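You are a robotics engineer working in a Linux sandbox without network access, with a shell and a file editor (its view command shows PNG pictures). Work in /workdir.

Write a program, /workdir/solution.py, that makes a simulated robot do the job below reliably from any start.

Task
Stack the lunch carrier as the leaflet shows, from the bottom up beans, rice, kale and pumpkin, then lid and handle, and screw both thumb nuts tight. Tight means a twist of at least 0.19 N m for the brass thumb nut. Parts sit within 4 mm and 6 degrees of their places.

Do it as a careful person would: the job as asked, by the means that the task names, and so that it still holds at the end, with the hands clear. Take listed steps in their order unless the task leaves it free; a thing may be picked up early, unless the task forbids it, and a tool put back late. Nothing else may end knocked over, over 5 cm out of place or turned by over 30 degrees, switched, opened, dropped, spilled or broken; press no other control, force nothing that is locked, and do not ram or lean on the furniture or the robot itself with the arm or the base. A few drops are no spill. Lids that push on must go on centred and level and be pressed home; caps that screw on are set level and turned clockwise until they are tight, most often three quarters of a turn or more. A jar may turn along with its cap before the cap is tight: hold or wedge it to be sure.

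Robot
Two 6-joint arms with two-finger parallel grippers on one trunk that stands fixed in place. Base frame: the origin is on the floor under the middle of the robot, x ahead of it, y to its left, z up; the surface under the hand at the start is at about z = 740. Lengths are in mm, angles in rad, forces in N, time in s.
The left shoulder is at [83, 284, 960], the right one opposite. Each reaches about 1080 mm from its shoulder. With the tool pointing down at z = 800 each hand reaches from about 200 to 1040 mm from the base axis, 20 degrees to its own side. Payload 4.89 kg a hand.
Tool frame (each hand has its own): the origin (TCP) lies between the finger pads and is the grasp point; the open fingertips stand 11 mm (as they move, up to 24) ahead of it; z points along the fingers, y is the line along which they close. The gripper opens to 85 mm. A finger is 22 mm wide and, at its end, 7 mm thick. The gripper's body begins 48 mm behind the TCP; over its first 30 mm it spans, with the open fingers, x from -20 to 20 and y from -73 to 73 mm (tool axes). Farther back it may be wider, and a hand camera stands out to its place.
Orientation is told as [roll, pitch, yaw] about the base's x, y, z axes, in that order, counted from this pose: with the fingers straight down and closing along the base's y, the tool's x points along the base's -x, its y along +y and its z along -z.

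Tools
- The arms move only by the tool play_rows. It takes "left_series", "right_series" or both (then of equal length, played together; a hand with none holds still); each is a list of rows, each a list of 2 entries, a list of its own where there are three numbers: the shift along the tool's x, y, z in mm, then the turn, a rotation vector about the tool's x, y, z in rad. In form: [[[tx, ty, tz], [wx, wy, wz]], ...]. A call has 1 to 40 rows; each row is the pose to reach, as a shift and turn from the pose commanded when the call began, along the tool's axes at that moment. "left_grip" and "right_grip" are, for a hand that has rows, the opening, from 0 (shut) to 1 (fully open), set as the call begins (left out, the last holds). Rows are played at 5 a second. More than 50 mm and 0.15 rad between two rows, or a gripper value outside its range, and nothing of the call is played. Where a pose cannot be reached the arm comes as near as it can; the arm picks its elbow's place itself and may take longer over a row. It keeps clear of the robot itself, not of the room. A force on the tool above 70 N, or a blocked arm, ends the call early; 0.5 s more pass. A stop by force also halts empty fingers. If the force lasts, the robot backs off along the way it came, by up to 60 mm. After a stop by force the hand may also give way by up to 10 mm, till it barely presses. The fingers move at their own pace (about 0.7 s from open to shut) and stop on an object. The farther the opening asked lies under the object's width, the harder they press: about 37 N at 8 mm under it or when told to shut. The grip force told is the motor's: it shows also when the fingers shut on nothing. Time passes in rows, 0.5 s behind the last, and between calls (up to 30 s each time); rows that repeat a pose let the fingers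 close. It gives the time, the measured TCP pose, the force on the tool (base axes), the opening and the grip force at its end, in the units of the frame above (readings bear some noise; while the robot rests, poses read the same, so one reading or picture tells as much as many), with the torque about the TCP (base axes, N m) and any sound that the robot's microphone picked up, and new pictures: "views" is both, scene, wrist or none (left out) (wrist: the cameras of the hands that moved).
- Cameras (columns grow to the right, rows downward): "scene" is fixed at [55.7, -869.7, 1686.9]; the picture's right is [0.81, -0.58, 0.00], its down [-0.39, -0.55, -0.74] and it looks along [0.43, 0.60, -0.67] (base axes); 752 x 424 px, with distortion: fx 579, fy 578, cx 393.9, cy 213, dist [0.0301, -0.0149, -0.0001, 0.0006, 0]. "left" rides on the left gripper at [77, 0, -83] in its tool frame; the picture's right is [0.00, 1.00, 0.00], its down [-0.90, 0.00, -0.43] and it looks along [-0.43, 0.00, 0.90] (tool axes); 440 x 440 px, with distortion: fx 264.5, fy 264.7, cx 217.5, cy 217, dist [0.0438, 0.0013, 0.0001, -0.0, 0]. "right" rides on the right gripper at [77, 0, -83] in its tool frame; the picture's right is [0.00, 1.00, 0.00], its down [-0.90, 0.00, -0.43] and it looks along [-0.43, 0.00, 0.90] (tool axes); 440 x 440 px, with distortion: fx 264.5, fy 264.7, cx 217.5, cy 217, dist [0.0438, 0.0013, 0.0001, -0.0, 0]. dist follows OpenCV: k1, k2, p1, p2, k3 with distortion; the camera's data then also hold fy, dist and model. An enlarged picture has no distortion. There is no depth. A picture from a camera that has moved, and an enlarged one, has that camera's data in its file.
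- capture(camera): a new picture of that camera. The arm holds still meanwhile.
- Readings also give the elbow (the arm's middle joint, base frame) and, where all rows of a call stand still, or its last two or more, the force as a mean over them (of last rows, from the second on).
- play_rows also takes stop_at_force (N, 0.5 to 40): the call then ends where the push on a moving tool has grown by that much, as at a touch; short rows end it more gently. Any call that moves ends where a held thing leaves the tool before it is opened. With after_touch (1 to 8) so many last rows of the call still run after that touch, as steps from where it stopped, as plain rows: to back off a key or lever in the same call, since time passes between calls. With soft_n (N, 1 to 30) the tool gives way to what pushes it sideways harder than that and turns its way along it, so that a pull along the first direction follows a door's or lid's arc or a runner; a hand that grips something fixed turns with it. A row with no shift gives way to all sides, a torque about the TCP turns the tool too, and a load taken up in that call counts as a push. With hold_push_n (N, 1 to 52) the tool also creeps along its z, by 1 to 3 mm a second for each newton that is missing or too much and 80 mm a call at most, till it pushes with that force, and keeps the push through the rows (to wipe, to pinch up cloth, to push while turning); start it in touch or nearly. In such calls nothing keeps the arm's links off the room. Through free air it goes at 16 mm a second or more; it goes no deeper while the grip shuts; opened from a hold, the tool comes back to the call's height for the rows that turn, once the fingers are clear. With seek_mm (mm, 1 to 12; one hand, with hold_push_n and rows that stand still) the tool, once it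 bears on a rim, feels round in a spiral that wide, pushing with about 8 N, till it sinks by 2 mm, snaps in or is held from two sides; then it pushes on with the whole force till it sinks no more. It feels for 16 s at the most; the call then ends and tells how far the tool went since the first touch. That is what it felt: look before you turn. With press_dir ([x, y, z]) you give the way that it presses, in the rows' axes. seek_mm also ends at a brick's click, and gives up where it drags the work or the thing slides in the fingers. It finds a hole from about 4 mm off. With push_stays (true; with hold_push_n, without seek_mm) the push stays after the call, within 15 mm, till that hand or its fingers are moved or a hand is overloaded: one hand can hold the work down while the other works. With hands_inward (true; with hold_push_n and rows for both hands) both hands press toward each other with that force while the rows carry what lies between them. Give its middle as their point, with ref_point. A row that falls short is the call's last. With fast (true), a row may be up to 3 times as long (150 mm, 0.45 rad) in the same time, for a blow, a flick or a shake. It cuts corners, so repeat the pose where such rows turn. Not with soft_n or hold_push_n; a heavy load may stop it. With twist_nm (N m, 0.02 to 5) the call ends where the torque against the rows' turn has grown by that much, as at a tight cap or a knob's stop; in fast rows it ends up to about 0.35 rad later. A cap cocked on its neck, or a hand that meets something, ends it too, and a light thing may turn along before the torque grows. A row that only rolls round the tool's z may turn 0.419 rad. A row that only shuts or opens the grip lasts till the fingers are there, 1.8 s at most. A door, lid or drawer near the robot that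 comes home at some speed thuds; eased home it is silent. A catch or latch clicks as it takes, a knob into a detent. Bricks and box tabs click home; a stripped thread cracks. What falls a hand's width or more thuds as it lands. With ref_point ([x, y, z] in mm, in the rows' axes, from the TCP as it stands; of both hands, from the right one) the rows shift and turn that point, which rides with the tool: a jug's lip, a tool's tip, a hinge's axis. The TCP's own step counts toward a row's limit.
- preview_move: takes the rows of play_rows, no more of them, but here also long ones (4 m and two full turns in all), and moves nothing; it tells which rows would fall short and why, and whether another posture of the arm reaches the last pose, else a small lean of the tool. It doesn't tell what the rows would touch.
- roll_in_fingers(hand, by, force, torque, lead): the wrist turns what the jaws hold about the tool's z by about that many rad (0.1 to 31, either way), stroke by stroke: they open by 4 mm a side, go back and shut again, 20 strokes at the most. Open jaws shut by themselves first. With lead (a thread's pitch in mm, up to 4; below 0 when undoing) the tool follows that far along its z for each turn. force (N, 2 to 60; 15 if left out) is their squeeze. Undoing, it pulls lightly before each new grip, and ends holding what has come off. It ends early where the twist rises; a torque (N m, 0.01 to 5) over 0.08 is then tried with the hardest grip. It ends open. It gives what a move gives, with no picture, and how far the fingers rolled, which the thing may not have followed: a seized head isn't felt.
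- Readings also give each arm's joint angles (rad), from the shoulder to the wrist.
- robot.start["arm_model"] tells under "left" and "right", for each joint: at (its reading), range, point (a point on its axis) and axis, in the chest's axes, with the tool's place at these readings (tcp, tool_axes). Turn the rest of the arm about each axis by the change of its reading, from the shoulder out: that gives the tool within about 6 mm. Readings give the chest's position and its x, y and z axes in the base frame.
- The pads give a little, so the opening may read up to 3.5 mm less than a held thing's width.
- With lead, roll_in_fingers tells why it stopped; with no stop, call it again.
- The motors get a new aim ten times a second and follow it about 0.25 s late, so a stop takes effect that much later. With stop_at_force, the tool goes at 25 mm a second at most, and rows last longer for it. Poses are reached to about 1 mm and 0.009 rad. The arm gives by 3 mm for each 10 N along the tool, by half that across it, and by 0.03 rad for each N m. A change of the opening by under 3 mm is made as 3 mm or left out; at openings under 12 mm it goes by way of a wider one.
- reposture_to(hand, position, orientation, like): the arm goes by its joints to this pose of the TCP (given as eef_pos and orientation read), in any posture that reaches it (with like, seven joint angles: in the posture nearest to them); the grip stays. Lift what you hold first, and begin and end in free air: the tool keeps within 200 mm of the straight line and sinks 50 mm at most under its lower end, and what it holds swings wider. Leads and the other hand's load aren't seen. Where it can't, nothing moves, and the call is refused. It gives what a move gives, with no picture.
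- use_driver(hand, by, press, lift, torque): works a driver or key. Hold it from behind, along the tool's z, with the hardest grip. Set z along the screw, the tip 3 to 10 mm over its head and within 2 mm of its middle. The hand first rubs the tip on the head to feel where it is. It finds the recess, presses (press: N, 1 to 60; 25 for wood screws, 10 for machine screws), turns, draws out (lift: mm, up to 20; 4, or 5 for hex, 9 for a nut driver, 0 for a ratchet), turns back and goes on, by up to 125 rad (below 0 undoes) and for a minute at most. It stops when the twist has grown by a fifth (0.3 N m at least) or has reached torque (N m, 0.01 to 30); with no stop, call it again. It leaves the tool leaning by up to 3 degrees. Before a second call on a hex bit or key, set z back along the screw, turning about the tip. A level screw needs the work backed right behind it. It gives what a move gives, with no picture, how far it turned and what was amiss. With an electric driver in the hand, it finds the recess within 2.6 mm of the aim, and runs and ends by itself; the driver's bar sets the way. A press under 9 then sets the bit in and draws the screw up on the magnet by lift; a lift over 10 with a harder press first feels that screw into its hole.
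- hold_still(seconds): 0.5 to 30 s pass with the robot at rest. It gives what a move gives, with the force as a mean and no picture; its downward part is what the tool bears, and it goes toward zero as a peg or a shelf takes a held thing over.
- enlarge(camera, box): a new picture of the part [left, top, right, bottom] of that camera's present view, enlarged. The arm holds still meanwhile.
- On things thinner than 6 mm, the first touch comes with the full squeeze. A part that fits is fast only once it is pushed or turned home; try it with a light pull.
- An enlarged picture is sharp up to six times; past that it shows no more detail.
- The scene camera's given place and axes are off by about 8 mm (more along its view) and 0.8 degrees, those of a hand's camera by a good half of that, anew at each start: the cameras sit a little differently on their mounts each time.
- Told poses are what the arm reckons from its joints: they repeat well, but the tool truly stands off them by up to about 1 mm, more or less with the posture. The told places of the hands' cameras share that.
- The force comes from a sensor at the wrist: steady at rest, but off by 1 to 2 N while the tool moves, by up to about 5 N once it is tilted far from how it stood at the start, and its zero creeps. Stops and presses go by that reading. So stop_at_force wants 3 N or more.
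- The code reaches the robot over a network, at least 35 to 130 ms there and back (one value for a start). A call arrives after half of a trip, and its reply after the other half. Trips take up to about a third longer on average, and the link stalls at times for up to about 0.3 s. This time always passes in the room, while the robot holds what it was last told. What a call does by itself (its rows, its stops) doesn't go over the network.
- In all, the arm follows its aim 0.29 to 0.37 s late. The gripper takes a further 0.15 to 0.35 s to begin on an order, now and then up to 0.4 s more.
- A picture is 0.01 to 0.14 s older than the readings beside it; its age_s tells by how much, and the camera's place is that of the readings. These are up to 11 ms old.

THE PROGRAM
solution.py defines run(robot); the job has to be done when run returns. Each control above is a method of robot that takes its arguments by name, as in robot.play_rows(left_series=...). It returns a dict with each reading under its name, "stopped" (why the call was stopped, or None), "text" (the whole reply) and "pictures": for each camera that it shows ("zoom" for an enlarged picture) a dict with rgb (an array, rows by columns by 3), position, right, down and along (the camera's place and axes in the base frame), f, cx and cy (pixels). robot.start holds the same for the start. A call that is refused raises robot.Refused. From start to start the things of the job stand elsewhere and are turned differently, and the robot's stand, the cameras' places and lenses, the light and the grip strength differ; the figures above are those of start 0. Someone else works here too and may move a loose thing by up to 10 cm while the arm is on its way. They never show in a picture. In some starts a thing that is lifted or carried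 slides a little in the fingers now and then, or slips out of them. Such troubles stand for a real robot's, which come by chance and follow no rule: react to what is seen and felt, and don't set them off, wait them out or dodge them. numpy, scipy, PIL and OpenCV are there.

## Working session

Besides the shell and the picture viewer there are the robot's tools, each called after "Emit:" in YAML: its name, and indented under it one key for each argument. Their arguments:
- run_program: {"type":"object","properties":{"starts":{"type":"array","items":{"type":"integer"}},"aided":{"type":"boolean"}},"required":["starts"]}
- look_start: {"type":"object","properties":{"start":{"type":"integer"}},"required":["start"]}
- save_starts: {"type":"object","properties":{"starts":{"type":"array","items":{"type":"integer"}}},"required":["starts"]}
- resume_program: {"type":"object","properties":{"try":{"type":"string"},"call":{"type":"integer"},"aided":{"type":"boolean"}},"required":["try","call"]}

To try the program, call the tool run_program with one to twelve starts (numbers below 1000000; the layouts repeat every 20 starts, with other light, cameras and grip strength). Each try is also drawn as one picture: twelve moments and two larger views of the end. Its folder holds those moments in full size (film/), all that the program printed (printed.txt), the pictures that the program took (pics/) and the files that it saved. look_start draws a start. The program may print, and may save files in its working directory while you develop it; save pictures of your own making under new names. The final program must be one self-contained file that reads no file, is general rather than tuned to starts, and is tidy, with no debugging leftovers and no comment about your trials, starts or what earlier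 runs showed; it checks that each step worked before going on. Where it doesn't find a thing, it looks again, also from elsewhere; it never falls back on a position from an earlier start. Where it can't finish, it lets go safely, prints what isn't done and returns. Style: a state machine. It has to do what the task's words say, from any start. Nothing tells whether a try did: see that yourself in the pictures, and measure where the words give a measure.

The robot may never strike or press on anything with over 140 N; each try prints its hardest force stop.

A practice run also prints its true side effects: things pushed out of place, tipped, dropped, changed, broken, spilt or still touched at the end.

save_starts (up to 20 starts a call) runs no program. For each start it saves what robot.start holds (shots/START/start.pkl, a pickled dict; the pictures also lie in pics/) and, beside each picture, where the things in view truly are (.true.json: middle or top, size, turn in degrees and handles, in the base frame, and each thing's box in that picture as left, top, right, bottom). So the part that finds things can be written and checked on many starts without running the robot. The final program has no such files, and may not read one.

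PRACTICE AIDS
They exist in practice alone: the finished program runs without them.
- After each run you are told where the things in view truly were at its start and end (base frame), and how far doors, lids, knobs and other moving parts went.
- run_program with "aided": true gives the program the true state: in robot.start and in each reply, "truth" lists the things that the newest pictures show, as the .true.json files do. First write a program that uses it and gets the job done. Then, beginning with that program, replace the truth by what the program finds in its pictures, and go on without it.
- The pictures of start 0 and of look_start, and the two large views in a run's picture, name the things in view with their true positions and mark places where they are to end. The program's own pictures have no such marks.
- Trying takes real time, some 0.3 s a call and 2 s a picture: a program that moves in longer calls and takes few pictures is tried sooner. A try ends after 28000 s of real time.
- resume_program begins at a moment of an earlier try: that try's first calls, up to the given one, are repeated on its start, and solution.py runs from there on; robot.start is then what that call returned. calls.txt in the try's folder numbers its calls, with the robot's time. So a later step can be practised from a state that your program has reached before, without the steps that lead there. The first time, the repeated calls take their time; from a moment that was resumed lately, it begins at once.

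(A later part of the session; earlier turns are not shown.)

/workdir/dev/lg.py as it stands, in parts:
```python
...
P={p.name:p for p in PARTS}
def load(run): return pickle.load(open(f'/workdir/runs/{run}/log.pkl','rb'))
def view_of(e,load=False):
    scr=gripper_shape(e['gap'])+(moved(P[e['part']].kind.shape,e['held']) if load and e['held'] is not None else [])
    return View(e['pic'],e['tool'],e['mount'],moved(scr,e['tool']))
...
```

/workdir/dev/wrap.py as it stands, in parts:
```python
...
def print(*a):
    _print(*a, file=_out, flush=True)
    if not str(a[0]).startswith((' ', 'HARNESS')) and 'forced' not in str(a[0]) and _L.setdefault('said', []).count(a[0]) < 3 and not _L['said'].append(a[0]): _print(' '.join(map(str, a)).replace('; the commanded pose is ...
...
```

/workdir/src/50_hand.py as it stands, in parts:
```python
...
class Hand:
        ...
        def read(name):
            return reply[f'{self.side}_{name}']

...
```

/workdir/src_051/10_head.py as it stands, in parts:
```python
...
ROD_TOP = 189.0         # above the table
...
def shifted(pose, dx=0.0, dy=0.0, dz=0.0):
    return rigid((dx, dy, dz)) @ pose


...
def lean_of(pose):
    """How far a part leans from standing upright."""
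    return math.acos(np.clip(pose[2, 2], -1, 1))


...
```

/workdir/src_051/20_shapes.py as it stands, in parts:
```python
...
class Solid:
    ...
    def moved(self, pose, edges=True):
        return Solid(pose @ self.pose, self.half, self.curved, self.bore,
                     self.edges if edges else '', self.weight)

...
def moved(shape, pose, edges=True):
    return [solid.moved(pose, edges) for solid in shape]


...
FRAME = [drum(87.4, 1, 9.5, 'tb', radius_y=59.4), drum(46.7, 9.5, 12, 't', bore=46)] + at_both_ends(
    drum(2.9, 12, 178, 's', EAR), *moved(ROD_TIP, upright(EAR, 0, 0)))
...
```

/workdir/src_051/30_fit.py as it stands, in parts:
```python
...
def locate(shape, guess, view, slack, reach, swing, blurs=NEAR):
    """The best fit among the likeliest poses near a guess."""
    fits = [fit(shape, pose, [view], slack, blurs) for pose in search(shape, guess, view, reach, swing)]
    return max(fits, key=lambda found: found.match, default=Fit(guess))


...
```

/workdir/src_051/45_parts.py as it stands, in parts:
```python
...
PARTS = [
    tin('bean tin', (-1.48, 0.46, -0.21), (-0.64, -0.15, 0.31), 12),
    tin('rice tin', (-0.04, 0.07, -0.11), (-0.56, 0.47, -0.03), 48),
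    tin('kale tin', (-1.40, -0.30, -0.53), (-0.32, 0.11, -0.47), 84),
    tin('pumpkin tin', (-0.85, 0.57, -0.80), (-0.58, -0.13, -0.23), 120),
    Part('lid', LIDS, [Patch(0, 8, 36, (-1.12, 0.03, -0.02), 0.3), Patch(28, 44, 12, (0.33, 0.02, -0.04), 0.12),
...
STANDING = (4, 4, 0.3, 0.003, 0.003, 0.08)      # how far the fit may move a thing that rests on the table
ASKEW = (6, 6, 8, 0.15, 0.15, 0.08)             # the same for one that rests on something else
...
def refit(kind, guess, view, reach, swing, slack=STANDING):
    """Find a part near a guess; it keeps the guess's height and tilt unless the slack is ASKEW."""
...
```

Emit:
run_program:
  starts: [110,111,112,113,114,115,116,117,118,119]

```text
start 110: the program ran to its end; ended at 1009 s after 584 calls; force stops 0; side effects: none; picture: runs/051_start110/film.png
truly, at the start (base frame, mm): lunch carrier frame middle [472.0, 41.0, 834.0], turned -29.0 degrees; blue bean tin middle [694.0, -153.0, 761.0], turned 163.0 degrees; red rice tin middle [581.0, 253.0, 761.0], turned -89.0 degrees; yellow kale tin middle [438.0, -178.0, 761.0], turned -177.0 degrees; green pumpkin tin middle [752.0, 267.0, 761.0], turned -83.0 degrees; lunch carrier lid middle [750.0, 49.0, 758.0], turned -91.0 degrees; lunch carrier handle middle [560.0, -276.0, 774.0], turned -12.0 degrees; brass thumb nut middle [494.0, 290.0, 748.0], turned -102.0 degrees; brass thumb nut middle [628.0, 425.0, 748.0], turned -18.0 degrees
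truly, at the end (base frame, mm): lunch carrier frame middle [471.0, 41.0, 834.0], turned -29.0 degrees; blue bean tin middle [471.0, 41.0, 773.0], turned 151.0 degrees; red rice tin middle [471.0, 41.0, 809.0], turned -29.0 degrees; yellow kale tin middle [472.0, 42.0, 845.0], turned 151.0 degrees; green pumpkin tin middle [471.0, 41.0, 880.0], turned -29.0 degrees; lunch carrier lid middle [472.0, 41.0, 913.0], turned 151.0 degrees; lunch carrier handle middle [470.0, 41.0, 944.0], turned -29.0 degrees; brass thumb nut middle [411.0, 75.0, 926.0], turned 167.0 degrees; brass thumb nut middle [532.0, 8.0, 926.0], turned -117.0 degrees
lid: the left hand did not arrive (stopped in row 6 (left hand): the held thing left the tool)
The first nut bears 0.28 N m.
The second nut bears 0.26 N m.
end clock 1009.5 calls 584 pictures 109

start 111: the program ran to its end; ended at 1248 s after 686 calls; force stops 0; side effects: none; picture: runs/051_start111/film.png
truly, at the start (base frame, mm): lunch carrier frame middle [543.0, 86.0, 834.0], turned -95.0 degrees; blue bean tin middle [695.0, -82.0, 761.0], turned -86.0 degrees; red rice tin middle [467.0, 269.0, 761.0], turned -175.0 degrees; yellow kale tin middle [459.0, -166.0, 761.0], turned -169.0 degrees; green pumpkin tin middle [661.0, 324.0, 761.0], turned -75.0 degrees; lunch carrier lid middle [731.0, 117.0, 758.0], turned -78.0 degrees; lunch carrier handle middle [811.0, -206.0, 774.0], turned 10.0 degrees; brass thumb nut middle [753.0, 497.0, 748.0], turned 112.0 degrees; brass thumb nut middle [615.0, 458.0, 748.0], turned 107.0 degrees
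truly, at the end (base frame, mm): lunch carrier frame middle [542.0, 86.0, 834.0], turned -97.0 degrees; blue bean tin middle [541.0, 86.0, 773.0], turned -97.0 degrees; red rice tin middle [542.0, 85.0, 809.0], turned 83.0 degrees; yellow kale tin middle [541.0, 86.0, 845.0], turned -97.0 degrees; green pumpkin tin middle [541.0, 85.0, 880.0], turned -97.0 degrees; lunch carrier lid middle [542.0, 85.0, 913.0], turned -97.0 degrees; lunch carrier handle middle [542.0, 85.0, 944.0], turned 83.0 degrees; brass thumb nut middle [534.0, 17.0, 926.0], turned 179.0 degrees; brass thumb nut middle [550.0, 154.0, 926.0], turned -86.0 degrees
bean tin: it is not where it was seen
lid: the left hand did not arrive (stopped in row 6 (left hand): the held thing left the tool)
lid: it is not on its seat
second nut: the left hand did not arrive (stopped in row 6 (left hand): the held thing left the tool)
second nut: the left hand did not arrive (stopped in row 2 (left hand): the held thing left the tool)
second nut: the left hand did not arrive (stopped in row 7 (left hand): the held thing left the tool)
The first nut bears 0.34 N m.
The second nut bears 0.27 N m.
end clock 1247.9 calls 686 pictures 131

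start 112: the program ran to its end; ended at 1229 s after 734 calls; force stops 0; side effects: none; picture: runs/051_start112/film.png
truly, at the start (base frame, mm): lunch carrier frame middle [550.0, 54.0, 834.0], turned 96.0 degrees; blue bean tin middle [710.0, -161.0, 761.0], turned -89.0 degrees; red rice tin middle [393.0, 263.0, 761.0], turned 44.0 degrees; yellow kale tin middle [463.0, -157.0, 761.0], turned 44.0 degrees; green pumpkin tin middle [665.0, 276.0, 761.0], turned -84.0 degrees; lunch carrier lid middle [745.0, 73.0, 758.0], turned -18.0 degrees; lunch carrier handle middle [489.0, -362.0, 774.0], turned 114.0 degrees; brass thumb nut middle [729.0, 444.0, 748.0], turned -168.0 degrees; brass thumb nut middle [766.0, 300.0, 748.0], turned -7.0 degrees; lunch carrier leaflet middle [958.0, -3.0, 873.0], turned -88.0 degrees
truly, at the end (base frame, mm): lunch carrier frame middle [550.0, 56.0, 834.0], turned 92.0 degrees; blue bean tin middle [551.0, 55.0, 773.0], turned -88.0 degrees; red rice tin middle [550.0, 56.0, 808.0], turned -89.0 degrees; yellow kale tin middle [550.0, 57.0, 844.0], turned 92.0 degrees; green pumpkin tin middle [551.0, 57.0, 880.0], turned -88.0 degrees; lunch carrier lid middle [551.0, 56.0, 913.0], turned -89.0 degrees; lunch carrier handle middle [550.0, 57.0, 944.0], turned 92.0 degrees; brass thumb nut middle [548.0, 125.0, 926.0], turned 28.0 degrees; brass thumb nut middle [552.0, -13.0, 926.0], turned 127.0 degrees
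bean tin: the right hand did not arrive (stopped in row 6 (right hand): the held thing left the tool)
bean tin: the right hand did not arrive (stopped in row 6 (right hand): the held thing left the tool)
rice tin: the left hand did not arrive (stopped in row 8 (left hand): the held thing left the tool)
rice tin: no seat is to be felt under it
rice tin: no seat is to be felt under it
rice tin: no seat is to be felt under it
rice tin: the left hand did not arrive (stopped in row 9 (left hand): the held thing left the tool)
rice tin: it is not on its seat
first nut: the left hand did not arrive (stopped in row 10 (left hand): the held thing left the tool)
first nut: it is not on its seat
The first nut bears 0.26 N m.
The second nut bears 0.26 N m.
end clock 1229.1 calls 734 pictures 145

start 113: the program ran to its end; ended at 1053 s after 584 calls; force stops 0; side effects: none; picture: runs/051_start113/film.png
truly, at the start (base frame, mm): lunch carrier frame middle [531.0, 22.0, 834.0], turned 117.0 degrees; blue bean tin middle [732.0, -141.0, 761.0], turned -87.0 degrees; red rice tin middle [530.0, 279.0, 761.0], turned -39.0 degrees; yellow kale tin middle [529.0, -223.0, 761.0], turned 132.0 degrees; green pumpkin tin middle [704.0, 271.0, 761.0], turned 91.0 degrees; lunch carrier lid middle [718.0, 69.0, 758.0], turned -94.0 degrees; lunch carrier handle middle [739.0, -315.0, 774.0], turned -21.0 degrees; brass thumb nut middle [628.0, 493.0, 748.0], turned -78.0 degrees; brass thumb nut middle [515.0, 451.0, 748.0], turned 163.0 degrees
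truly, at the end (base frame, mm): lunch carrier frame middle [528.0, 23.0, 834.0], turned 118.0 degrees; blue bean tin middle [527.0, 23.0, 773.0], turned -62.0 degrees; red rice tin middle [528.0, 23.0, 809.0], turned -62.0 degrees; yellow kale tin middle [527.0, 22.0, 845.0], turned -63.0 degrees; green pumpkin tin middle [528.0, 22.0, 880.0], turned 117.0 degrees; lunch carrier lid middle [528.0, 22.0, 913.0], turned -62.0 degrees; lunch carrier handle middle [528.0, 23.0, 944.0], turned -63.0 degrees; brass thumb nut middle [560.0, -39.0, 926.0], turned 151.0 degrees; brass thumb nut middle [496.0, 84.0, 926.0], turned 20.0 degrees
The first nut bears 0.39 N m.
The second nut bears 0.27 N m.
end clock 1052.8 calls 584 pictures 106

start 114: the program ran to its end; ended at 1032 s after 558 calls; force stops 0; side effects: none; picture: runs/051_start114/film.png
truly, at the start (base frame, mm): lunch carrier frame middle [640.0, -79.0, 834.0], turned 170.0 degrees; blue bean tin middle [805.0, -296.0, 761.0], turned -87.0 degrees; red rice tin middle [717.0, 177.0, 761.0], turned -179.0 degrees; yellow kale tin middle [527.0, -343.0, 761.0], turned -62.0 degrees; green pumpkin tin middle [958.0, 216.0, 761.0], turned 2.0 degrees; lunch carrier lid middle [827.0, -30.0, 758.0], turned -83.0 degrees; lunch carrier handle middle [720.0, -541.0, 774.0], turned 101.0 degrees; brass thumb nut middle [770.0, 364.0, 748.0], turned 34.0 degrees; brass thumb nut middle [734.0, 311.0, 748.0], turned -103.0 degrees
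truly, at the end (base frame, mm): lunch carrier frame middle [639.0, -79.0, 834.0], turned 168.0 degrees; blue bean tin middle [639.0, -80.0, 773.0], turned -13.0 degrees; red rice tin middle [639.0, -80.0, 809.0], turned 167.0 degrees; yellow kale tin middle [639.0, -79.0, 845.0], turned -12.0 degrees; green pumpkin tin middle [640.0, -80.0, 881.0], turned -12.0 degrees; lunch carrier lid middle [639.0, -79.0, 913.0], turned -13.0 degrees; lunch carrier handle middle [638.0, -79.0, 944.0], turned 167.0 degrees; brass thumb nut middle [572.0, -64.0, 926.0], turned -70.0 degrees; brass thumb nut middle [707.0, -94.0, 926.0], turned -179.0 degrees
The first nut bears 0.31 N m.
The second nut bears 0.28 N m.
end clock 1032.4 calls 558 pictures 106

start 115: the program ran to its end; ended at 1018 s after 571 calls; force stops 0; side effects: none; picture: runs/051_start115/film.png
truly, at the start (base frame, mm): lunch carrier frame middle [513.0, 13.0, 834.0], turned -25.0 degrees; blue bean tin middle [787.0, -251.0, 761.0], turned -90.0 degrees; red rice tin middle [843.0, 331.0, 761.0], turned 153.0 degrees; yellow kale tin middle [596.0, -203.0, 761.0], turned -88.0 degrees; green pumpkin tin middle [770.0, 124.0, 761.0], turned -99.0 degrees; lunch carrier lid middle [789.0, -65.0, 758.0], turned -83.0 degrees; lunch carrier handle middle [708.0, -429.0, 774.0], turned -164.0 degrees; brass thumb nut middle [610.0, 273.0, 748.0], turned 10.0 degrees; brass thumb nut middle [598.0, 400.0, 748.0], turned -97.0 degrees; lunch carrier leaflet middle [968.0, -16.0, 873.0], turned -91.0 degrees
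truly, at the end (base frame, mm): lunch carrier frame middle [513.0, 15.0, 834.0], turned -27.0 degrees; blue bean tin middle [513.0, 16.0, 773.0], turned -28.0 degrees; red rice tin middle [512.0, 15.0, 809.0], turned 152.0 degrees; yellow kale tin middle [513.0, 14.0, 845.0], turned 152.0 degrees; green pumpkin tin middle [513.0, 15.0, 881.0], turned 152.0 degrees; lunch carrier lid middle [513.0, 16.0, 913.0], turned -28.0 degrees; lunch carrier handle middle [512.0, 15.0, 944.0], turned -28.0 degrees; brass thumb nut middle [451.0, 47.0, 926.0], turned -90.0 degrees; brass thumb nut middle [574.0, -17.0, 926.0], turned 167.0 degrees
bean tin: it is not where it was seen
The first nut bears 0.28 N m.
The second nut bears 0.26 N m.
end clock 1017.6 calls 571 pictures 109

start 116: the program ran to its end; ended at 1097 s after 607 calls; force stops 0; side effects: none; picture: runs/051_start116/film.png
truly, at the start (base frame, mm): lunch carrier frame middle [680.0, -103.0, 834.0], turned -22.0 degrees; blue bean tin middle [891.0, -292.0, 761.0], turned 10.0 degrees; red rice tin middle [651.0, 114.0, 761.0], turned -57.0 degrees; yellow kale tin middle [565.0, -303.0, 761.0], turned -151.0 degrees; green pumpkin tin middle [853.0, 61.0, 761.0], turned -177.0 degrees; lunch carrier lid middle [917.0, -121.0, 758.0], turned -88.0 degrees; lunch carrier handle middle [814.0, -510.0, 774.0], turned -37.0 degrees; brass thumb nut middle [909.0, 156.0, 748.0], turned -8.0 degrees; brass thumb nut middle [828.0, 162.0, 748.0], turned 34.0 degrees
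truly, at the end (base frame, mm): lunch carrier frame middle [679.0, -102.0, 834.0], turned -24.0 degrees; blue bean tin middle [678.0, -102.0, 773.0], turned -24.0 degrees; red rice tin middle [679.0, -103.0, 809.0], turned -25.0 degrees; yellow kale tin middle [679.0, -102.0, 845.0], turned 156.0 degrees; green pumpkin tin middle [679.0, -102.0, 880.0], turned 156.0 degrees; lunch carrier lid middle [679.0, -101.0, 913.0], turned -24.0 degrees; lunch carrier handle middle [678.0, -101.0, 944.0], turned -24.0 degrees; brass thumb nut middle [616.0, -74.0, 926.0], turned -105.0 degrees; brass thumb nut middle [742.0, -130.0, 926.0], turned -99.0 degrees
The first nut bears 0.36 N m.
The second nut bears 0.26 N m.
end clock 1096.8 calls 607 pictures 109

start 117: the program ran to its end; ended at 1028 s after 614 calls; force stops 0; side effects: none; picture: runs/051_start117/film.png
truly, at the start (base frame, mm): lunch carrier frame middle [642.0, -14.0, 834.0], turned 9.0 degrees; blue bean tin middle [859.0, -223.0, 761.0], turned -167.0 degrees; red rice tin middle [511.0, 207.0, 761.0], turned 94.0 degrees; yellow kale tin middle [552.0, -210.0, 761.0], turned 118.0 degrees; green pumpkin tin middle [805.0, 291.0, 761.0], turned 92.0 degrees; lunch carrier lid middle [862.0, 44.0, 758.0], turned 91.0 degrees; lunch carrier handle middle [730.0, -442.0, 774.0], turned 23.0 degrees; brass thumb nut middle [759.0, 141.0, 748.0], turned -122.0 degrees; brass thumb nut middle [610.0, 206.0, 748.0], turned 7.0 degrees
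truly, at the end (base frame, mm): lunch carrier frame middle [642.0, -12.0, 834.0], turned 11.0 degrees; blue bean tin middle [642.0, -11.0, 773.0], turned -169.0 degrees; red rice tin middle [641.0, -12.0, 809.0], turned -169.0 degrees; yellow kale tin middle [641.0, -13.0, 845.0], turned -169.0 degrees; green pumpkin tin middle [642.0, -12.0, 880.0], turned -169.0 degrees; lunch carrier lid middle [642.0, -13.0, 913.0], turned 10.0 degrees; lunch carrier handle middle [641.0, -13.0, 944.0], turned -169.0 degrees; brass thumb nut middle [709.0, 1.0, 926.0], turned -146.0 degrees; brass thumb nut middle [574.0, -25.0, 926.0], turned -103.0 degrees
lid: it is not where it was seen
The first nut bears 0.30 N m.
The second nut bears 0.28 N m.
end clock 1028.5 calls 614 pictures 109

start 118: the program ran to its end; ended at 1137 s after 671 calls; force stops 0; side effects: none; picture: runs/051_start118/film.png
truly, at the start (base frame, mm): lunch carrier frame middle [470.0, 109.0, 834.0], turned -29.0 degrees; blue bean tin middle [726.0, -90.0, 761.0], turned -107.0 degrees; red rice tin middle [648.0, 295.0, 761.0], turned -89.0 degrees; yellow kale tin middle [477.0, -130.0, 761.0], turned 115.0 degrees; green pumpkin tin middle [747.0, 522.0, 761.0], turned -22.0 degrees; lunch carrier lid middle [740.0, 100.0, 758.0], turned -87.0 degrees; lunch carrier handle middle [684.0, -233.0, 774.0], turned 12.0 degrees; brass thumb nut middle [815.0, 293.0, 748.0], turned -25.0 degrees; brass thumb nut middle [452.0, 249.0, 748.0], turned -72.0 degrees
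truly, at the end (base frame, mm): lunch carrier frame middle [466.0, 112.0, 834.0], turned -33.0 degrees; blue bean tin middle [465.0, 112.0, 773.0], turned 147.0 degrees; red rice tin middle [466.0, 112.0, 809.0], turned -33.0 degrees; yellow kale tin middle [467.0, 112.0, 845.0], turned 147.0 degrees; green pumpkin tin middle [467.0, 112.0, 880.0], turned -33.0 degrees; lunch carrier lid middle [465.0, 113.0, 913.0], turned -33.0 degrees; lunch carrier handle middle [465.0, 112.0, 944.0], turned 147.0 degrees; brass thumb nut middle [524.0, 75.0, 926.0], turned -96.0 degrees; brass thumb nut middle [408.0, 150.0, 926.0], turned 163.0 degrees
The first nut bears 0.26 N m.
The second nut bears 0.27 N m.
end clock 1137.2 calls 671 pictures 106

start 119: the program ran to its end; ended at 1034 s after 570 calls; force stops 0; side effects: none; picture: runs/051_start119/film.png
truly, at the start (base frame, mm): lunch carrier frame middle [613.0, 123.0, 834.0], turned -5.0 degrees; blue bean tin middle [749.0, -166.0, 761.0], turned 178.0 degrees; red rice tin middle [672.0, 454.0, 761.0], turned 179.0 degrees; yellow kale tin middle [900.0, -332.0, 761.0], turned 107.0 degrees; green pumpkin tin middle [853.0, 263.0, 761.0], turned -74.0 degrees; lunch carrier lid middle [813.0, 61.0, 758.0], turned -7.0 degrees; lunch carrier handle middle [653.0, -378.0, 774.0], turned 60.0 degrees; brass thumb nut middle [675.0, 238.0, 748.0], turned 60.0 degrees; brass thumb nut middle [804.0, 402.0, 748.0], turned -22.0 degrees
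truly, at the end (base frame, mm): lunch carrier frame middle [614.0, 123.0, 834.0], turned -7.0 degrees; blue bean tin middle [614.0, 122.0, 773.0], turned 173.0 degrees; red rice tin middle [614.0, 122.0, 809.0], turned 173.0 degrees; yellow kale tin middle [614.0, 122.0, 845.0], turned 173.0 degrees; green pumpkin tin middle [614.0, 122.0, 881.0], turned -6.0 degrees; lunch carrier lid middle [614.0, 121.0, 913.0], turned -7.0 degrees; lunch carrier handle middle [613.0, 122.0, 944.0], turned 173.0 degrees; brass thumb nut middle [545.0, 131.0, 926.0], turned 25.0 degrees; brass thumb nut middle [682.0, 115.0, 926.0], turned -74.0 degrees
The first nut bears 0.43 N m.
The second nut bears 0.27 N m.
end clock 1033.7 calls 570 pictures 106
```

```bash
cd /workdir; grep -n "rice" runs/051_start112/dev.txt | head -3; awk '/approach rice/{f=1} f{print} /approach kale/{exit}' runs/051_start112/dev.txt | cut -c1-200
```

```text
39:   187 #104 approach rice tin right
41:   195 #109 pick rice tin left
45:   212 #117 align rice tin left
   187 #104 approach rice tin right
    made out 0:0.97/619 at [393. 263. 770.] None
   195 #109 pick rice tin left
    grip left (425.8 228.8 788.0 yaw 44.0 tilt 0.0 0.0) room 78
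    held (0.5 -48.1 46.6 yaw 0.9 tilt 0.2 0.2) gap 5.3  m 0.97 0.93
    close 0:0.97/616
   212 #117 align rice tin left
    skim to (438.5 214.9 877.6 yaw 34.7 tilt 0.0 0.1) left 246
    STOP stopped in row 8 (left hand): the held thing left the tool; the commanded pose is now the measured one
    TEXT heard: thud
rice tin: the left hand did not arrive (stopped in row 8 (left hand): the held thing left the tool; the commanded pose is now the measured one)
   218 #120 recover rice tin left
   222 #122 search_stack rice tin left
    on stack 1:0.99/317 1:0.98/325 19:0.77/220 15:0.70/196 13:0.69/182 26:0.54/46 pick (531.4 63.5 782.9 yaw -70.3 tilt -14.2 -11.5) None
   223 #124 pick rice tin left
    grip left (588.1 71.0 818.9 yaw -70.3 tilt 14.2 -11.5) room 2
    held (-0.7 47.3 49.7 yaw 0.3 tilt 0.1 -0.2) gap 5.3  m 0.38 0.90 0.98 0.92
    close 19:0.38/-157 0:0.90/364 0:0.98/452
   246 #136 align rice tin left
    skim to (597.2 61.3 891.7 yaw -83.6 tilt 0.4 -0.0) left 106
    carrier (550.7 54.5 740.0 yaw -83.7 tilt -0.0 0.0)  m 0.73 0.94
    held (-0.8 47.3 49.9 yaw 0.4 tilt -0.1 -0.1) gap 5.3  m 0.94
   258 #148 thread rice tin left
    lower [10  2  3] z 944.9 F [-0.5 -0.1 -1.8] 
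    held (-0.8 47.3 49.9 yaw 0.4 tilt -0.1 -0.1) gap 5.3  m 0.94
    lower [100.9   5.    6. ] z 844.2 F [-0.7  0.1 -1.4] 
    lower [13.2  1.5  5. ] z 830.9 F [-0.8 -0.2 -1.6] 
rice tin: no seat is to be felt under it
   269 #153 recover rice tin left
   272 #154 align rice tin left
    carrier (550.5 54.6 740.0 yaw -83.7 tilt -0.0 0.0)  m 0.78 0.95
    held (-0.8 47.3 49.9 yaw 0.5 tilt -0.1 -0.1) gap 5.3  m 0.93
   280 #162 thread rice tin left
    lower [10  2  3] z 944.9 F [-0.7  0.1 -1.6] 
    held (-0.8 47.3 49.9 yaw 0.4 tilt -0.1 -0.2) gap 5.3  m 0.93
    lower [100.9   5.    6. ] z 843.7 F [-0.5 -0.3 -1.7] 
    lower [12.8  1.5  5. ] z 831.3 F [-0.5 -0.1 -1.6] 
rice tin: no seat is to be felt under it
   291 #167 recover rice tin left
   294 #168 align rice tin left
    carrier (550.9 54.3 740.0 yaw -83.5 tilt -0.0 0.0)  m 0.76 0.95
    held (-1.0 47.4 49.9 yaw 0.5 tilt -0.6 -0.3) gap 5.3  m 0.94
   304 #179 thread rice tin left
    lower [10  2  3] z 944.8 F [-0.5  0.2 -2.1] 
    held (-0.9 47.3 49.9 yaw 0.4 tilt -0.6 -0.3) gap 5.3  m 0.94
    lower [101.   5.   6.] z 843.6 F [-0.7 -0.7 -1.9] 
    lower [12.9  1.5  5. ] z 831.3 F [-0.8 -0.1 -1.4] 
rice tin: no seat is to be felt under it
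   316 #184 recover rice tin left
    STOP stopped in row 9 (left hand): the held thing left the tool; the commanded pose is now the measured one
    TEXT heard: thud
rice tin: the left hand did not arrive (stopped in row 9 (left hand): the held thing left the tool; the commanded pose is now the measured one)
   318 #185 recover rice tin left
   321 #187 search_stack rice tin left
    on stack 1:0.98/263 1:0.97/297 1:0.97/319 18:0.72/210 16:0.64/141 30:0.55/51 inspect (550.9 55.6 967.9 yaw -83.6 tilt 0.1 -0.3) None
   324 #189 inspect rice tin left
rice tin: it is not on its seat
     m 0.95 0.66 0.54
   331 #192 approach rice tin left
    made out 0:0.99/413 at [492. 205. 770.] None
   334 #196 pick rice tin left
    grip left (492.1 252.1 788.0 yaw 0.4 tilt 0.0 0.0) room 66
    held (-0.5 47.1 47.8 yaw 0.2 tilt 0.0 -0.0) gap 5.3  m 0.95 0.95
    close 0:0.95/603
   350 #204 align rice tin left
    skim to (491.8 251.8 878.0 yaw 0.2 tilt 0.0 -0.2) left 234
    carrier (550.9 54.0 740.0 yaw -83.5 tilt -0.0 0.0)  m 0.95 0.95
    held (-0.7 47.3 48.0 yaw 0.3 tilt -0.2 -0.1) gap 5.3  m 0.92
   364 #216 thread rice tin left
    lower [10  2  3] z 943.4 F [-0.8  0.4 -1. ] 
    held (-0.7 47.3 47.9 yaw 0.3 tilt -0.2 -0.1) gap 5.3  m 0.93
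    lower [101.4   5.    6. ] z 842.0 F [ 1.2  0.8 -1.4] 
    lower [13.   1.5  5. ] z 840.6 F [-0.3  0.2  0.4] stopped in row 5 (left hand): the force on the tool changed 
    held (-1.5 47.1 51.6 yaw 1.3 tilt 0.3 -0.1) gap 5.0  m 0.90
   378 #224 inspect rice tin left
     m 0.72 0.94 0.99
   380 #227 approach kale tin left
```

View /workdir/runs/051_start112/film.png

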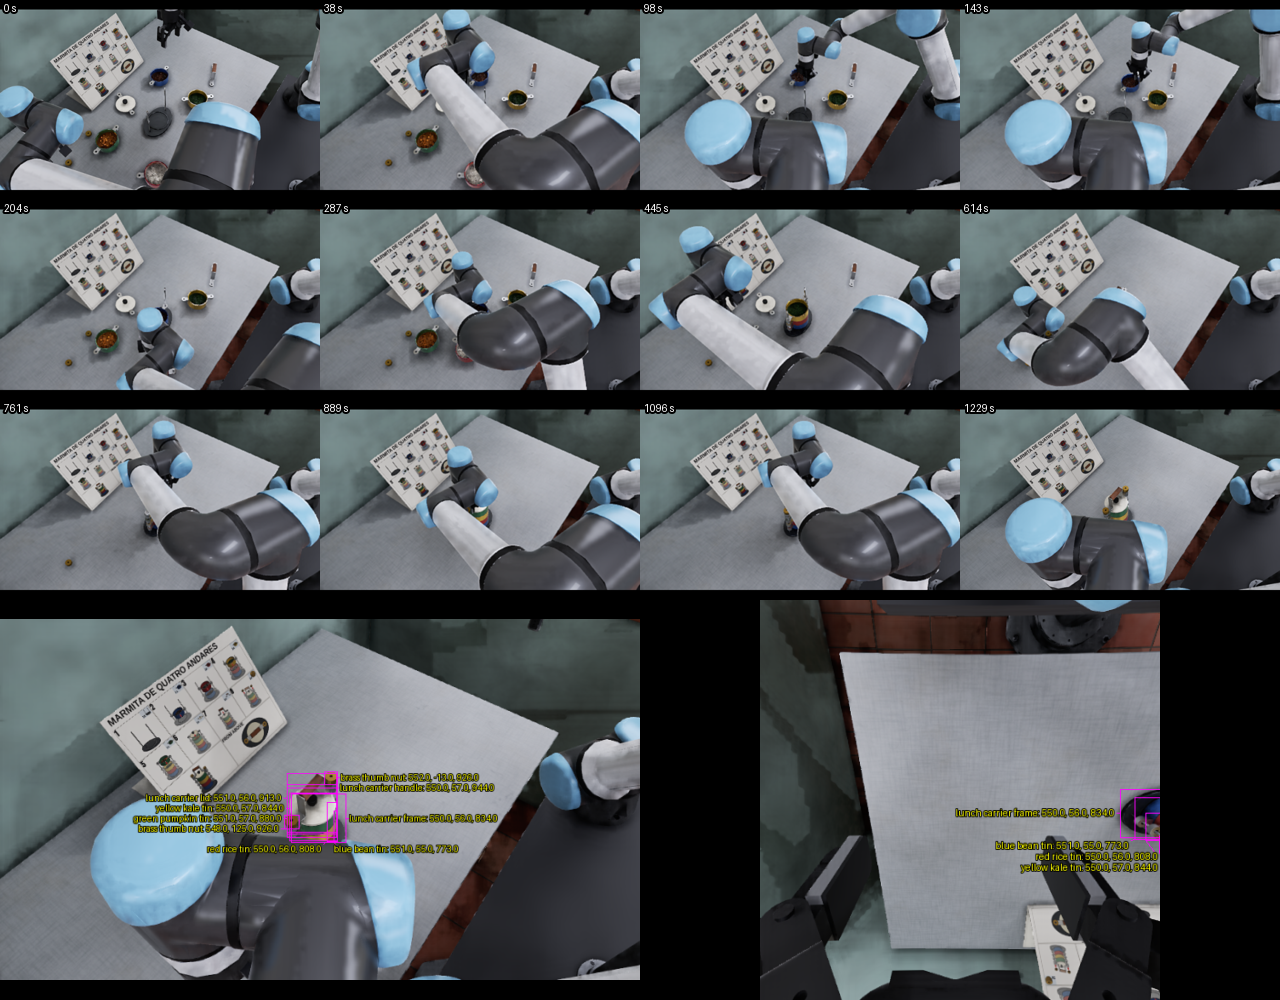

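```bash
cd /workdir; cat dev/lg.py; sed -n 1,30p dev/vt.py; grep -c "search_stack" runs/*/dev.txt | grep -v ":0"; grep -h "on stack" runs/04[5-9]*/dev.txt runs/05*/dev.txt | cut -c1-260
```

```text
exec(open('/workdir/dev/vt.py').read())
P={p.name:p for p in PARTS}
def load(run): return pickle.load(open(f'/workdir/runs/{run}/log.pkl','rb'))
def view_of(e,load=False):
    scr=gripper_shape(e['gap'])+(moved(P[e['part']].kind.shape,e['held']) if load and e['held'] is not None else [])
    return View(e['pic'],e['tool'],e['mount'],moved(scr,e['tool']))
def inhand(log):
    """entries that are pictures of the held part"""
    out=[]
    for k,e in enumerate(log):
        if e['held'] is None: continue
        if e['state'] in('pick','thread') or (e['state']=='align' and (k+1==len(log) or log[k+1]['state']!='align')): out.append(e)
    return out
import glob, pickle, sys, time
src = ''.join(open(f).read() for f in sorted(glob.glob('/workdir/src/*.py')))
exec(compile(src, 'src', 'exec'))
from PIL import Image
np.set_printoptions(precision=2, suppress=True, linewidth=200)
def overlay(view, shape, pose, scale=1, col=(255,0,255)):
    im = cv2.resize(view.rgb, None, fx=scale, fy=scale, interpolation=cv2.INTER_CUBIC).copy()
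    pts, nrm, w = view.edges_of(shape, pose)
    for u, v in view.project(apply(pose, pts))[0]:
        cv2.circle(im, (int(((u + .5) * scale - .5) * 16), int(((v + .5) * scale - .5) * 16)), 12, col, -1, cv2.LINE_AA, 4)
    return im
def sheet(ims, cols, out='/workdir/v/a.png'):
    w, h = max(i.shape[1] for i in ims), max(i.shape[0] for i in ims)
    M = Image.new('RGB', (w * cols, h * ((len(ims) + cols - 1) // cols)))
    for k, i in enumerate(ims): M.paste(Image.fromarray(i), ((k % cols) * w, (k // cols) * h))
    M.save(out)
def true_pose(truth, name, k=0):
    t = [x for x in truth if name in x['name']][k]
    return upright(t['centre'][0], t['centre'][1], t['foot_top_z'][0], math.radians(t['yaw']))
def say(p): return '(%.2f %.2f %.2f yaw %.2f tilt %.2f %.2f)' % (*p[:3, 3], math.degrees(yaw_of(p)), math.degrees(p[2,0]), math.degrees(p[2,1]))
def saym(m):
    d = inverse(CAMERA_MOUNT) @ m
    return '%s %s' % (d[:3, 3], turn_of(d) * 1000)
runs/045_start44/dev.txt:3
runs/046_start44/dev.txt:4
runs/048_start69/dev.txt:1
runs/051_start111/dev.txt:1
runs/051_start112/dev.txt:3
    on stack 1:0.99/512 1:0.99/512 pick (566.4 -159.6 866.2 yaw 50.9 tilt -0.3 0.6) true [568.0, -159.0, 887.0] tilt 0 yaw 51.0 z [866.0, 908.0]
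    on stack 11:0.98/424 11:0.98/423 pick (543.4 -145.7 900.0 yaw 50.2 tilt 0.0 11.1) true [546.0, -148.0, 921.0] tilt 11 yaw 50.0 z [891.0, 952.0]
    on stack 1:1.00/330 1:0.99/346 pick (546.0 -142.8 824.5 yaw 50.2 tilt -1.0 -0.1) true [508.0, -12.0, 761.0] tilt 0 yaw -74.0 z [740.0, 782.0]
    on stack 1:0.98/232 1:0.98/238 inspect (546.7 -143.9 934.9 yaw -129.3 tilt 0.1 -0.2) true [546.0, -144.0, 914.0] tilt 0 yaw -129.0 z [896.0, 932.0]
    on stack 8:0.52/13 11:0.48/-8 inspect (544.0 -148.5 935.3 yaw 50.6 tilt 0.0 0.2) true [713.0, -266.0, 751.0] tilt 91 yaw -148.0 z [739.0, 763.0]
    on stack 5:0.49/-6 5:0.40/-54 inspect (547.0 -163.7 940.0 yaw 50.7 tilt 0.1 -0.1) true [614.0, -353.0, 751.0] tilt 91 yaw -1.0 z [739.0, 763.0]
    on stack 8:0.50/-1 4:0.41/-49 inspect (572.2 -179.8 945.7 yaw 50.4 tilt 0.2 -0.0) true [490.0, -351.0, 751.0] tilt 91 yaw 77.0 z [739.0, 763.0]
    on stack 2:0.98/376 2:0.97/375 3:0.97/377 32:0.40/-90 35:0.58/61 inspect (550.3 -117.9 830.2 yaw 76.2 tilt 0.1 0.3) true [549.0, -118.0, 761.0] tilt 0 yaw 76.0 z [740.0, 782.0]
    on stack 8:0.75/106 5:0.47/-18 inspect (731.4 117.4 829.6 yaw -77.6 tilt 0.2 -0.1) None
    on stack 1:0.99/317 1:0.98/325 19:0.77/220 15:0.70/196 13:0.69/182 26:0.54/46 pick (531.4 63.5 782.9 yaw -70.3 tilt -14.2 -11.5) None
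    on stack 1:0.98/263 1:0.97/297 1:0.97/319 18:0.72/210 16:0.64/141 30:0.55/51 inspect (550.9 55.6 967.9 yaw -83.6 tilt 0.1 -0.3) None
    on stack  inspect (671.5 184.4 996.0 yaw -15.5 tilt 0.1 -0.1) None
```

```bash
cd /workdir && python3 - <<'E'
import glob,re,collections
rows=collections.defaultdict(list)
for f in sorted(glob.glob('runs/0[345]*/dev.txt')):
    L=open(f).read().split('\n')
    for i,l in enumerate(L):
        m=re.match(r'\s+\d+ #\d+ inspect (.*) (left|right)',l)
        if m:
            neg=False
            for x in L[i+1:i+8]:
                if 'not on its seat' in x: neg=True
                mm=re.match(r'\s+m ([\d. ]+)$',x)
                if mm:
                    v=list(map(float,mm.group(1).split()))
                    if len(v)==3: rows[(m.group(1).split()[-1] if 'bean' not in m.group(1) else 'bean',neg)].append((v,f[5:-8]))
                    break
import numpy as np
for k,v in sorted(rows.items()):
    a=np.array([x[0] for x in v])
    print(k,len(a),'min',a.min(0),'max',a.max(0),'with-without %.2f..%.2f'%((a[:,1]-a[:,0]).min(),(a[:,1]-a[:,0]).max()), 'part-without %.2f..%.2f'%((a[:,2]-a[:,0]).min(),(a[:,2]-a[:,0]).max()))
    if k[1] or len(a)<6: print('    ',v)
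E
```

```text
('bean', False) 26 min [0.67 0.9  0.71] max [0.86 1.   1.  ] with-without 0.10..0.32 part-without -0.12..0.23
('handle', False) 26 min [0.63 0.75 0.48] max [0.73 0.9  0.9 ] with-without 0.08..0.22 part-without -0.23..0.21
('handle', True) 5 min [0.83 0.57 0.27] max [0.88 0.86 0.31] with-without -0.31..0.01 part-without -0.58..-0.55
     [([0.83, 0.84, 0.27], '036_start44'), ([0.86, 0.86, 0.3], '037_start59'), ([0.86, 0.57, 0.31], '046_start44'), ([0.86, 0.57, 0.3], '046_start44'), ([0.88, 0.57, 0.3], '046_start44')]
('lid', False) 27 min [0.35 0.83 0.9 ] max [0.58 0.97 0.98] with-without 0.27..0.55 part-without 0.36..0.61
('lid', True) 1 min [0.9  0.76 0.59] max [0.9  0.76 0.59] with-without -0.14..-0.14 part-without -0.31..-0.31
     [([0.9, 0.76, 0.59], '051_start111')]
('nut', True) 6 min [0.73 0.73 0.22] max [0.9 0.9 0.3] with-without -0.04..0.02 part-without -0.68..-0.48
     [([0.79, 0.81, 0.27], '035_start44'), ([0.86, 0.87, 0.24], '035_start44'), ([0.9, 0.9, 0.22], '035_start44'), ([0.89, 0.89, 0.25], '035_start44'), ([0.73, 0.73, 0.25], '037_start59'), ([0.85, 0.81, 0.3], '051_start112')]
('tin', False) 78 min [0.49 0.85 0.9 ] max [0.75 0.99 1.  ] with-without 0.18..0.43 part-without 0.21..0.43
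('tin', True) 7 min [0.66 0.51 0.29] max [0.96 0.93 0.54] with-without -0.45..0.00 part-without -0.62..-0.22
     [([0.93, 0.93, 0.33], '042_start44'), ([0.92, 0.92, 0.44], '042_start44'), ([0.91, 0.91, 0.29], '043_start44'), ([0.66, 0.66, 0.44], '044_start44'), ([0.66, 0.66, 0.44], '044_start44'), ([0.96, 0.51, 0.48], '048_start69'), ([0.95, 0.66, 0.54], '051_start112')]
```

```bash
cd /workdir && python3 - <<'E'
import glob,re,collections
rows=collections.defaultdict(list)
for f in sorted(glob.glob('runs/0[345]*/dev.txt')):
    L=open(f).read().split('\n')
    for i,l in enumerate(L):
        m=re.match(r'\s+\d+ #\d+ inspect (.*) (left|right)',l)
        if m and m.group(1) in('bean tin','handle'):
            neg=False
            for x in L[i+1:i+8]:
                if 'not on its seat' in x: neg=True
                mm=re.match(r'\s+m ([\d. ]+)$',x)
                if mm:
                    v=list(map(float,mm.group(1).split()))
                    if not neg: rows[m.group(1)].append((v[-1],f[5:-8]))
                    break
for k,v in rows.items(): print(k,sorted(v)[:9],[x for x,_ in sorted(v)[9:]])
E
cat > dev/a9.py <<'E'
exec(open('/workdir/dev/lg.py').read())
import os
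for run in ['045_start44','046_start44','048_start69','051_start111','051_start112']:
    log=load(run)
    for e in log:
        if e['state']!='search_stack': continue
        part=P[e['part']]; frame=e['frame']; stacked=PARTS[:e['stacked']]
        view=view_of(e)
        top=moved(stacked[-1].kind.shape,stacked[-1].seat) if stacked else FRAME
        bare=locate(top,frame,view,STANDING,8,0.1)
        seat=frame@part.seat
        view.screens+=moved(FRAME+[s for p in stacked for s in moved(p.kind.shape,p.seat)],frame)
        heights = np.arange(4, ROD_TOP + 10 - part.kind.mouth - part.seat[2, 3], 20)
        fits = [refit(part.kind, shifted(seat, dz=dz), view, 42, 0.6, ASKEW) for dz in heights]
        print(run,part.name,'bare %.2f/%.0f'%(bare.match,bare.evidence),' '.join('%+.0f@%.0f:%.2f/%.0f'%(f.pose[2,3]-seat[2,3],math.degrees(lean_of(f.pose)),f.match,f.evidence) for f in fits))
E
python3 dev/a9.py
```

```text
bean tin [(0.71, '037_start59'), (0.72, '037_start57'), (0.95, '037_start54'), (0.97, '037_start56'), (0.97, '048_start67'), (0.98, '048_start60'), (0.98, '048_start63'), (0.98, '048_start65'), (0.98, '051_start111')] [0.98, 0.98, 0.98, 0.99, 0.99, 0.99, 0.99, 0.99, 0.99, 0.99, 0.99, 0.99, 0.99, 0.99, 0.99, 0.99, 1.0]
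handle [(0.48, '037_start56'), (0.5, '037_start55'), (0.52, '037_start57'), (0.55, '037_start59'), (0.75, '037_start54'), (0.8, '048_start63'), (0.8, '051_start116'), (0.81, '051_start111'), (0.81, '051_start117')] [0.83, 0.84, 0.84, 0.85, 0.85, 0.85, 0.86, 0.86, 0.86, 0.87, 0.87, 0.87, 0.88, 0.88, 0.88, 0.89, 0.9]
045_start44 pumpkin tin bare 0.82/303 +6@1:0.99/512 +6@1:0.99/512 +59@37:0.59/122
045_start44 pumpkin tin bare 0.67/157 +40@11:0.98/424 +40@11:0.98/423 +40@11:0.98/423
045_start44 pumpkin tin bare 0.97/434 -36@1:1.00/330 -35@1:0.99/346 +35@21:0.45/-62
046_start44 lid bare 0.43/-67 -1@1:0.98/232 -1@1:0.98/238
046_start44 handle bare 0.90/250 +8@8:0.52/13 +14@11:0.48/-8
046_start44 handle bare 0.91/258 +6@5:0.49/-6 +24@5:0.40/-54
046_start44 handle bare 0.92/267 +8@8:0.50/-1 +27@4:0.41/-49
048_start69 kale tin bare 0.93/382 -31@2:0.98/376 -30@2:0.97/375 -30@3:0.97/377 +62@32:0.40/-90 +90@35:0.58/61
051_start111 lid bare 0.95/477 -8@8:0.75/106 -7@5:0.47/-18
051_start112 rice tin bare 0.96/362 -34@1:0.99/317 -33@1:0.98/325 -5@19:0.77/220 +37@15:0.70/196 +40@13:0.69/182 +87@26:0.54/46
051_start112 rice tin bare 0.97/366 -34@1:0.98/263 -33@1:0.97/297 -33@1:0.97/319 +42@18:0.72/210 +59@16:0.64/141 +87@30:0.55/51
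```

```bash
cd /workdir && for f in runs/048_*/dev.txt runs/051_*/dev.txt; do awk '/ tighten /{t=1} t&&/carrier/{print $NF}' $f; done | sort -n | awk '{a[NR]=$1} END{print NR, a[1],a[2],a[3],a[5],a[10],a[int(NR/2)],a[NR]}'; cat dev/h1.py; cat dev/t5.py; cat dev/s.sh
```

```text
100 0.73 0.73 0.74 0.74 0.75 0.78 0.82


import random
_H = dict(n=0, aim=None)
_lean_of = lean_of
def lean_of(pose): return _lean_of(pose) if _H['aim'] is None or sys._getframe(1).f_code.co_name not in ('<lambda>', 'best_grip') else abs(_lean_of(pose) - _H['aim'])
import sys
def _dropper(plans):
    """plans: dict(lean, h [, aim, near, at]) for each forced drop"""
    real_put = Job.put_down
    def put_down(self):
        r = real_put(self); _H['aim'] = None; return r
    Job.put_down = put_down
    def align(self):
        hand = self.hand
        if _H['n'] >= len(plans):
            print('HARNESS done')
            return self.give_up
        p = plans[_H['n']]; _H['n'] += 1; _H['aim'] = None
        lean, height = p.get('lean', 0), p['h']
        for _ in range(20000):
            if 'over' in p:
                at = self.frame if p['over'] == 'frame' else self.lying[p['over']]
                a = random.uniform(0, 6.3); yaw = yaw_of(self.tool_over_seat(0)) + p.get('turn', 0)
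                tool = pointing_down(0, 0, 0, yaw)
                tool = shifted(tool, *(at[:2, 3] + p['off'] * np.array([math.cos(a), math.sin(a)]) - (tool @ self.held)[:2, 3]))
                tool = shifted(tool, dz=TABLE + height - extent(gripper_shape(hand.gap) + hand.load, tool)[:, 2].min())
                if hand.spare_reach(tool) > 30 and hand.bulk(tool, 85)[0][:, 0].max() < 850 and hand.clearance(tool, 30, self.obstacles()) > 3: break
                continue
            x, y = random.uniform(430, 620), random.uniform(-450, 450)
            yaw = hand.heading(upright(x, y, 0)) + random.uniform(-1.4, 1.4)
            room = 60
            if 'near' in p:
                a = random.uniform(0, 6.3); x, y = self.frame[:2, 3] + p['near'] * np.array([math.cos(a), math.sin(a)]); room = 4
                yaw = hand.heading(upright(x, y, 0)) + random.uniform(-2, 2)
            tool = leaned(pointing_down(x, y, 0, yaw), lean)
            if 'near' in p: tool = shifted(tool, *((x, y) - (tool @ self.held)[:2, 3]))
            tool = shifted(tool, dz=TABLE + height - extent(gripper_shape(hand.gap) + hand.load, tool)[:, 2].min())
            if hand.spare_reach(tool) > 60 and all(hand.clearance(shifted(tool, dz=d), self.part.kind.opening, self.obstacles()) > room for d in (0, 40, 80, 130)) and hand.bulk(tool, 85)[0][:, 0].max() < 790 and distance(tool, upright(*hand.base)) > 380: break
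        else: raise ValueError('no place')
        hand.rise(); hand.travel(hand.at_height(tool, 1050)); hand.travel(tool)
        hand.set_jaws(self.part.kind.opening); hand.play([np.eye(4)] * 4)
        print('HARNESS drop', _H['n'], p, _say(hand.pose))
        self.steps = 0; _H['aim'] = p.get('aim')
        raise Setback('forced drop')
    Job.align = align
def _resume(robot, run, n):
    job, name = _restore(robot, run, n)
    Job.start = getattr(Job, name)
    job.run()

def _show(s, label):
    rep = _L['reply']; t = s.robot.r.capture(camera=s.side).get('truth') or []
    fr = [x for x in t if 'frame' in x['name'] or x['centre'][2] > 830]
    txt = [l for l in rep['text'].split('\n') if 'first touch' in l]
    print(' P', label, _say(s.pose), 'F', s.force, 'h %.1f' % _L['job'].height_over_seat(), [(x['centre'], x['yaw'], x['tilt']) for x in fr], rep['stopped'], txt, rep['clock'])
def _run(robot):
    n = 179 if robot.start['clock'] > 290 else 143
    job, name = _restore(robot, '048_start64' if n == 179 else '048_start67', n)
    hand = job.hand; _show(hand, 'touch')
    for _ in range(2):
        hand.play([np.eye(4)] * 3, hold_push_n=4, seek_mm=2); _show(hand, 'seek')
        job.measure_grip(); _show(hand, 'measured')
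#!/bin/bash
grep -v "forced drop\|recover\|lower .66\|held\|False\|#[0-9]* approach\| pick \|skim" /workdir/runs/$1_*/dev.txt | sed 's/stopped in row.*//; s/ yaw [-0-9.]* z \[.*//' | cut -c1-170 | head -${2:-70}
```

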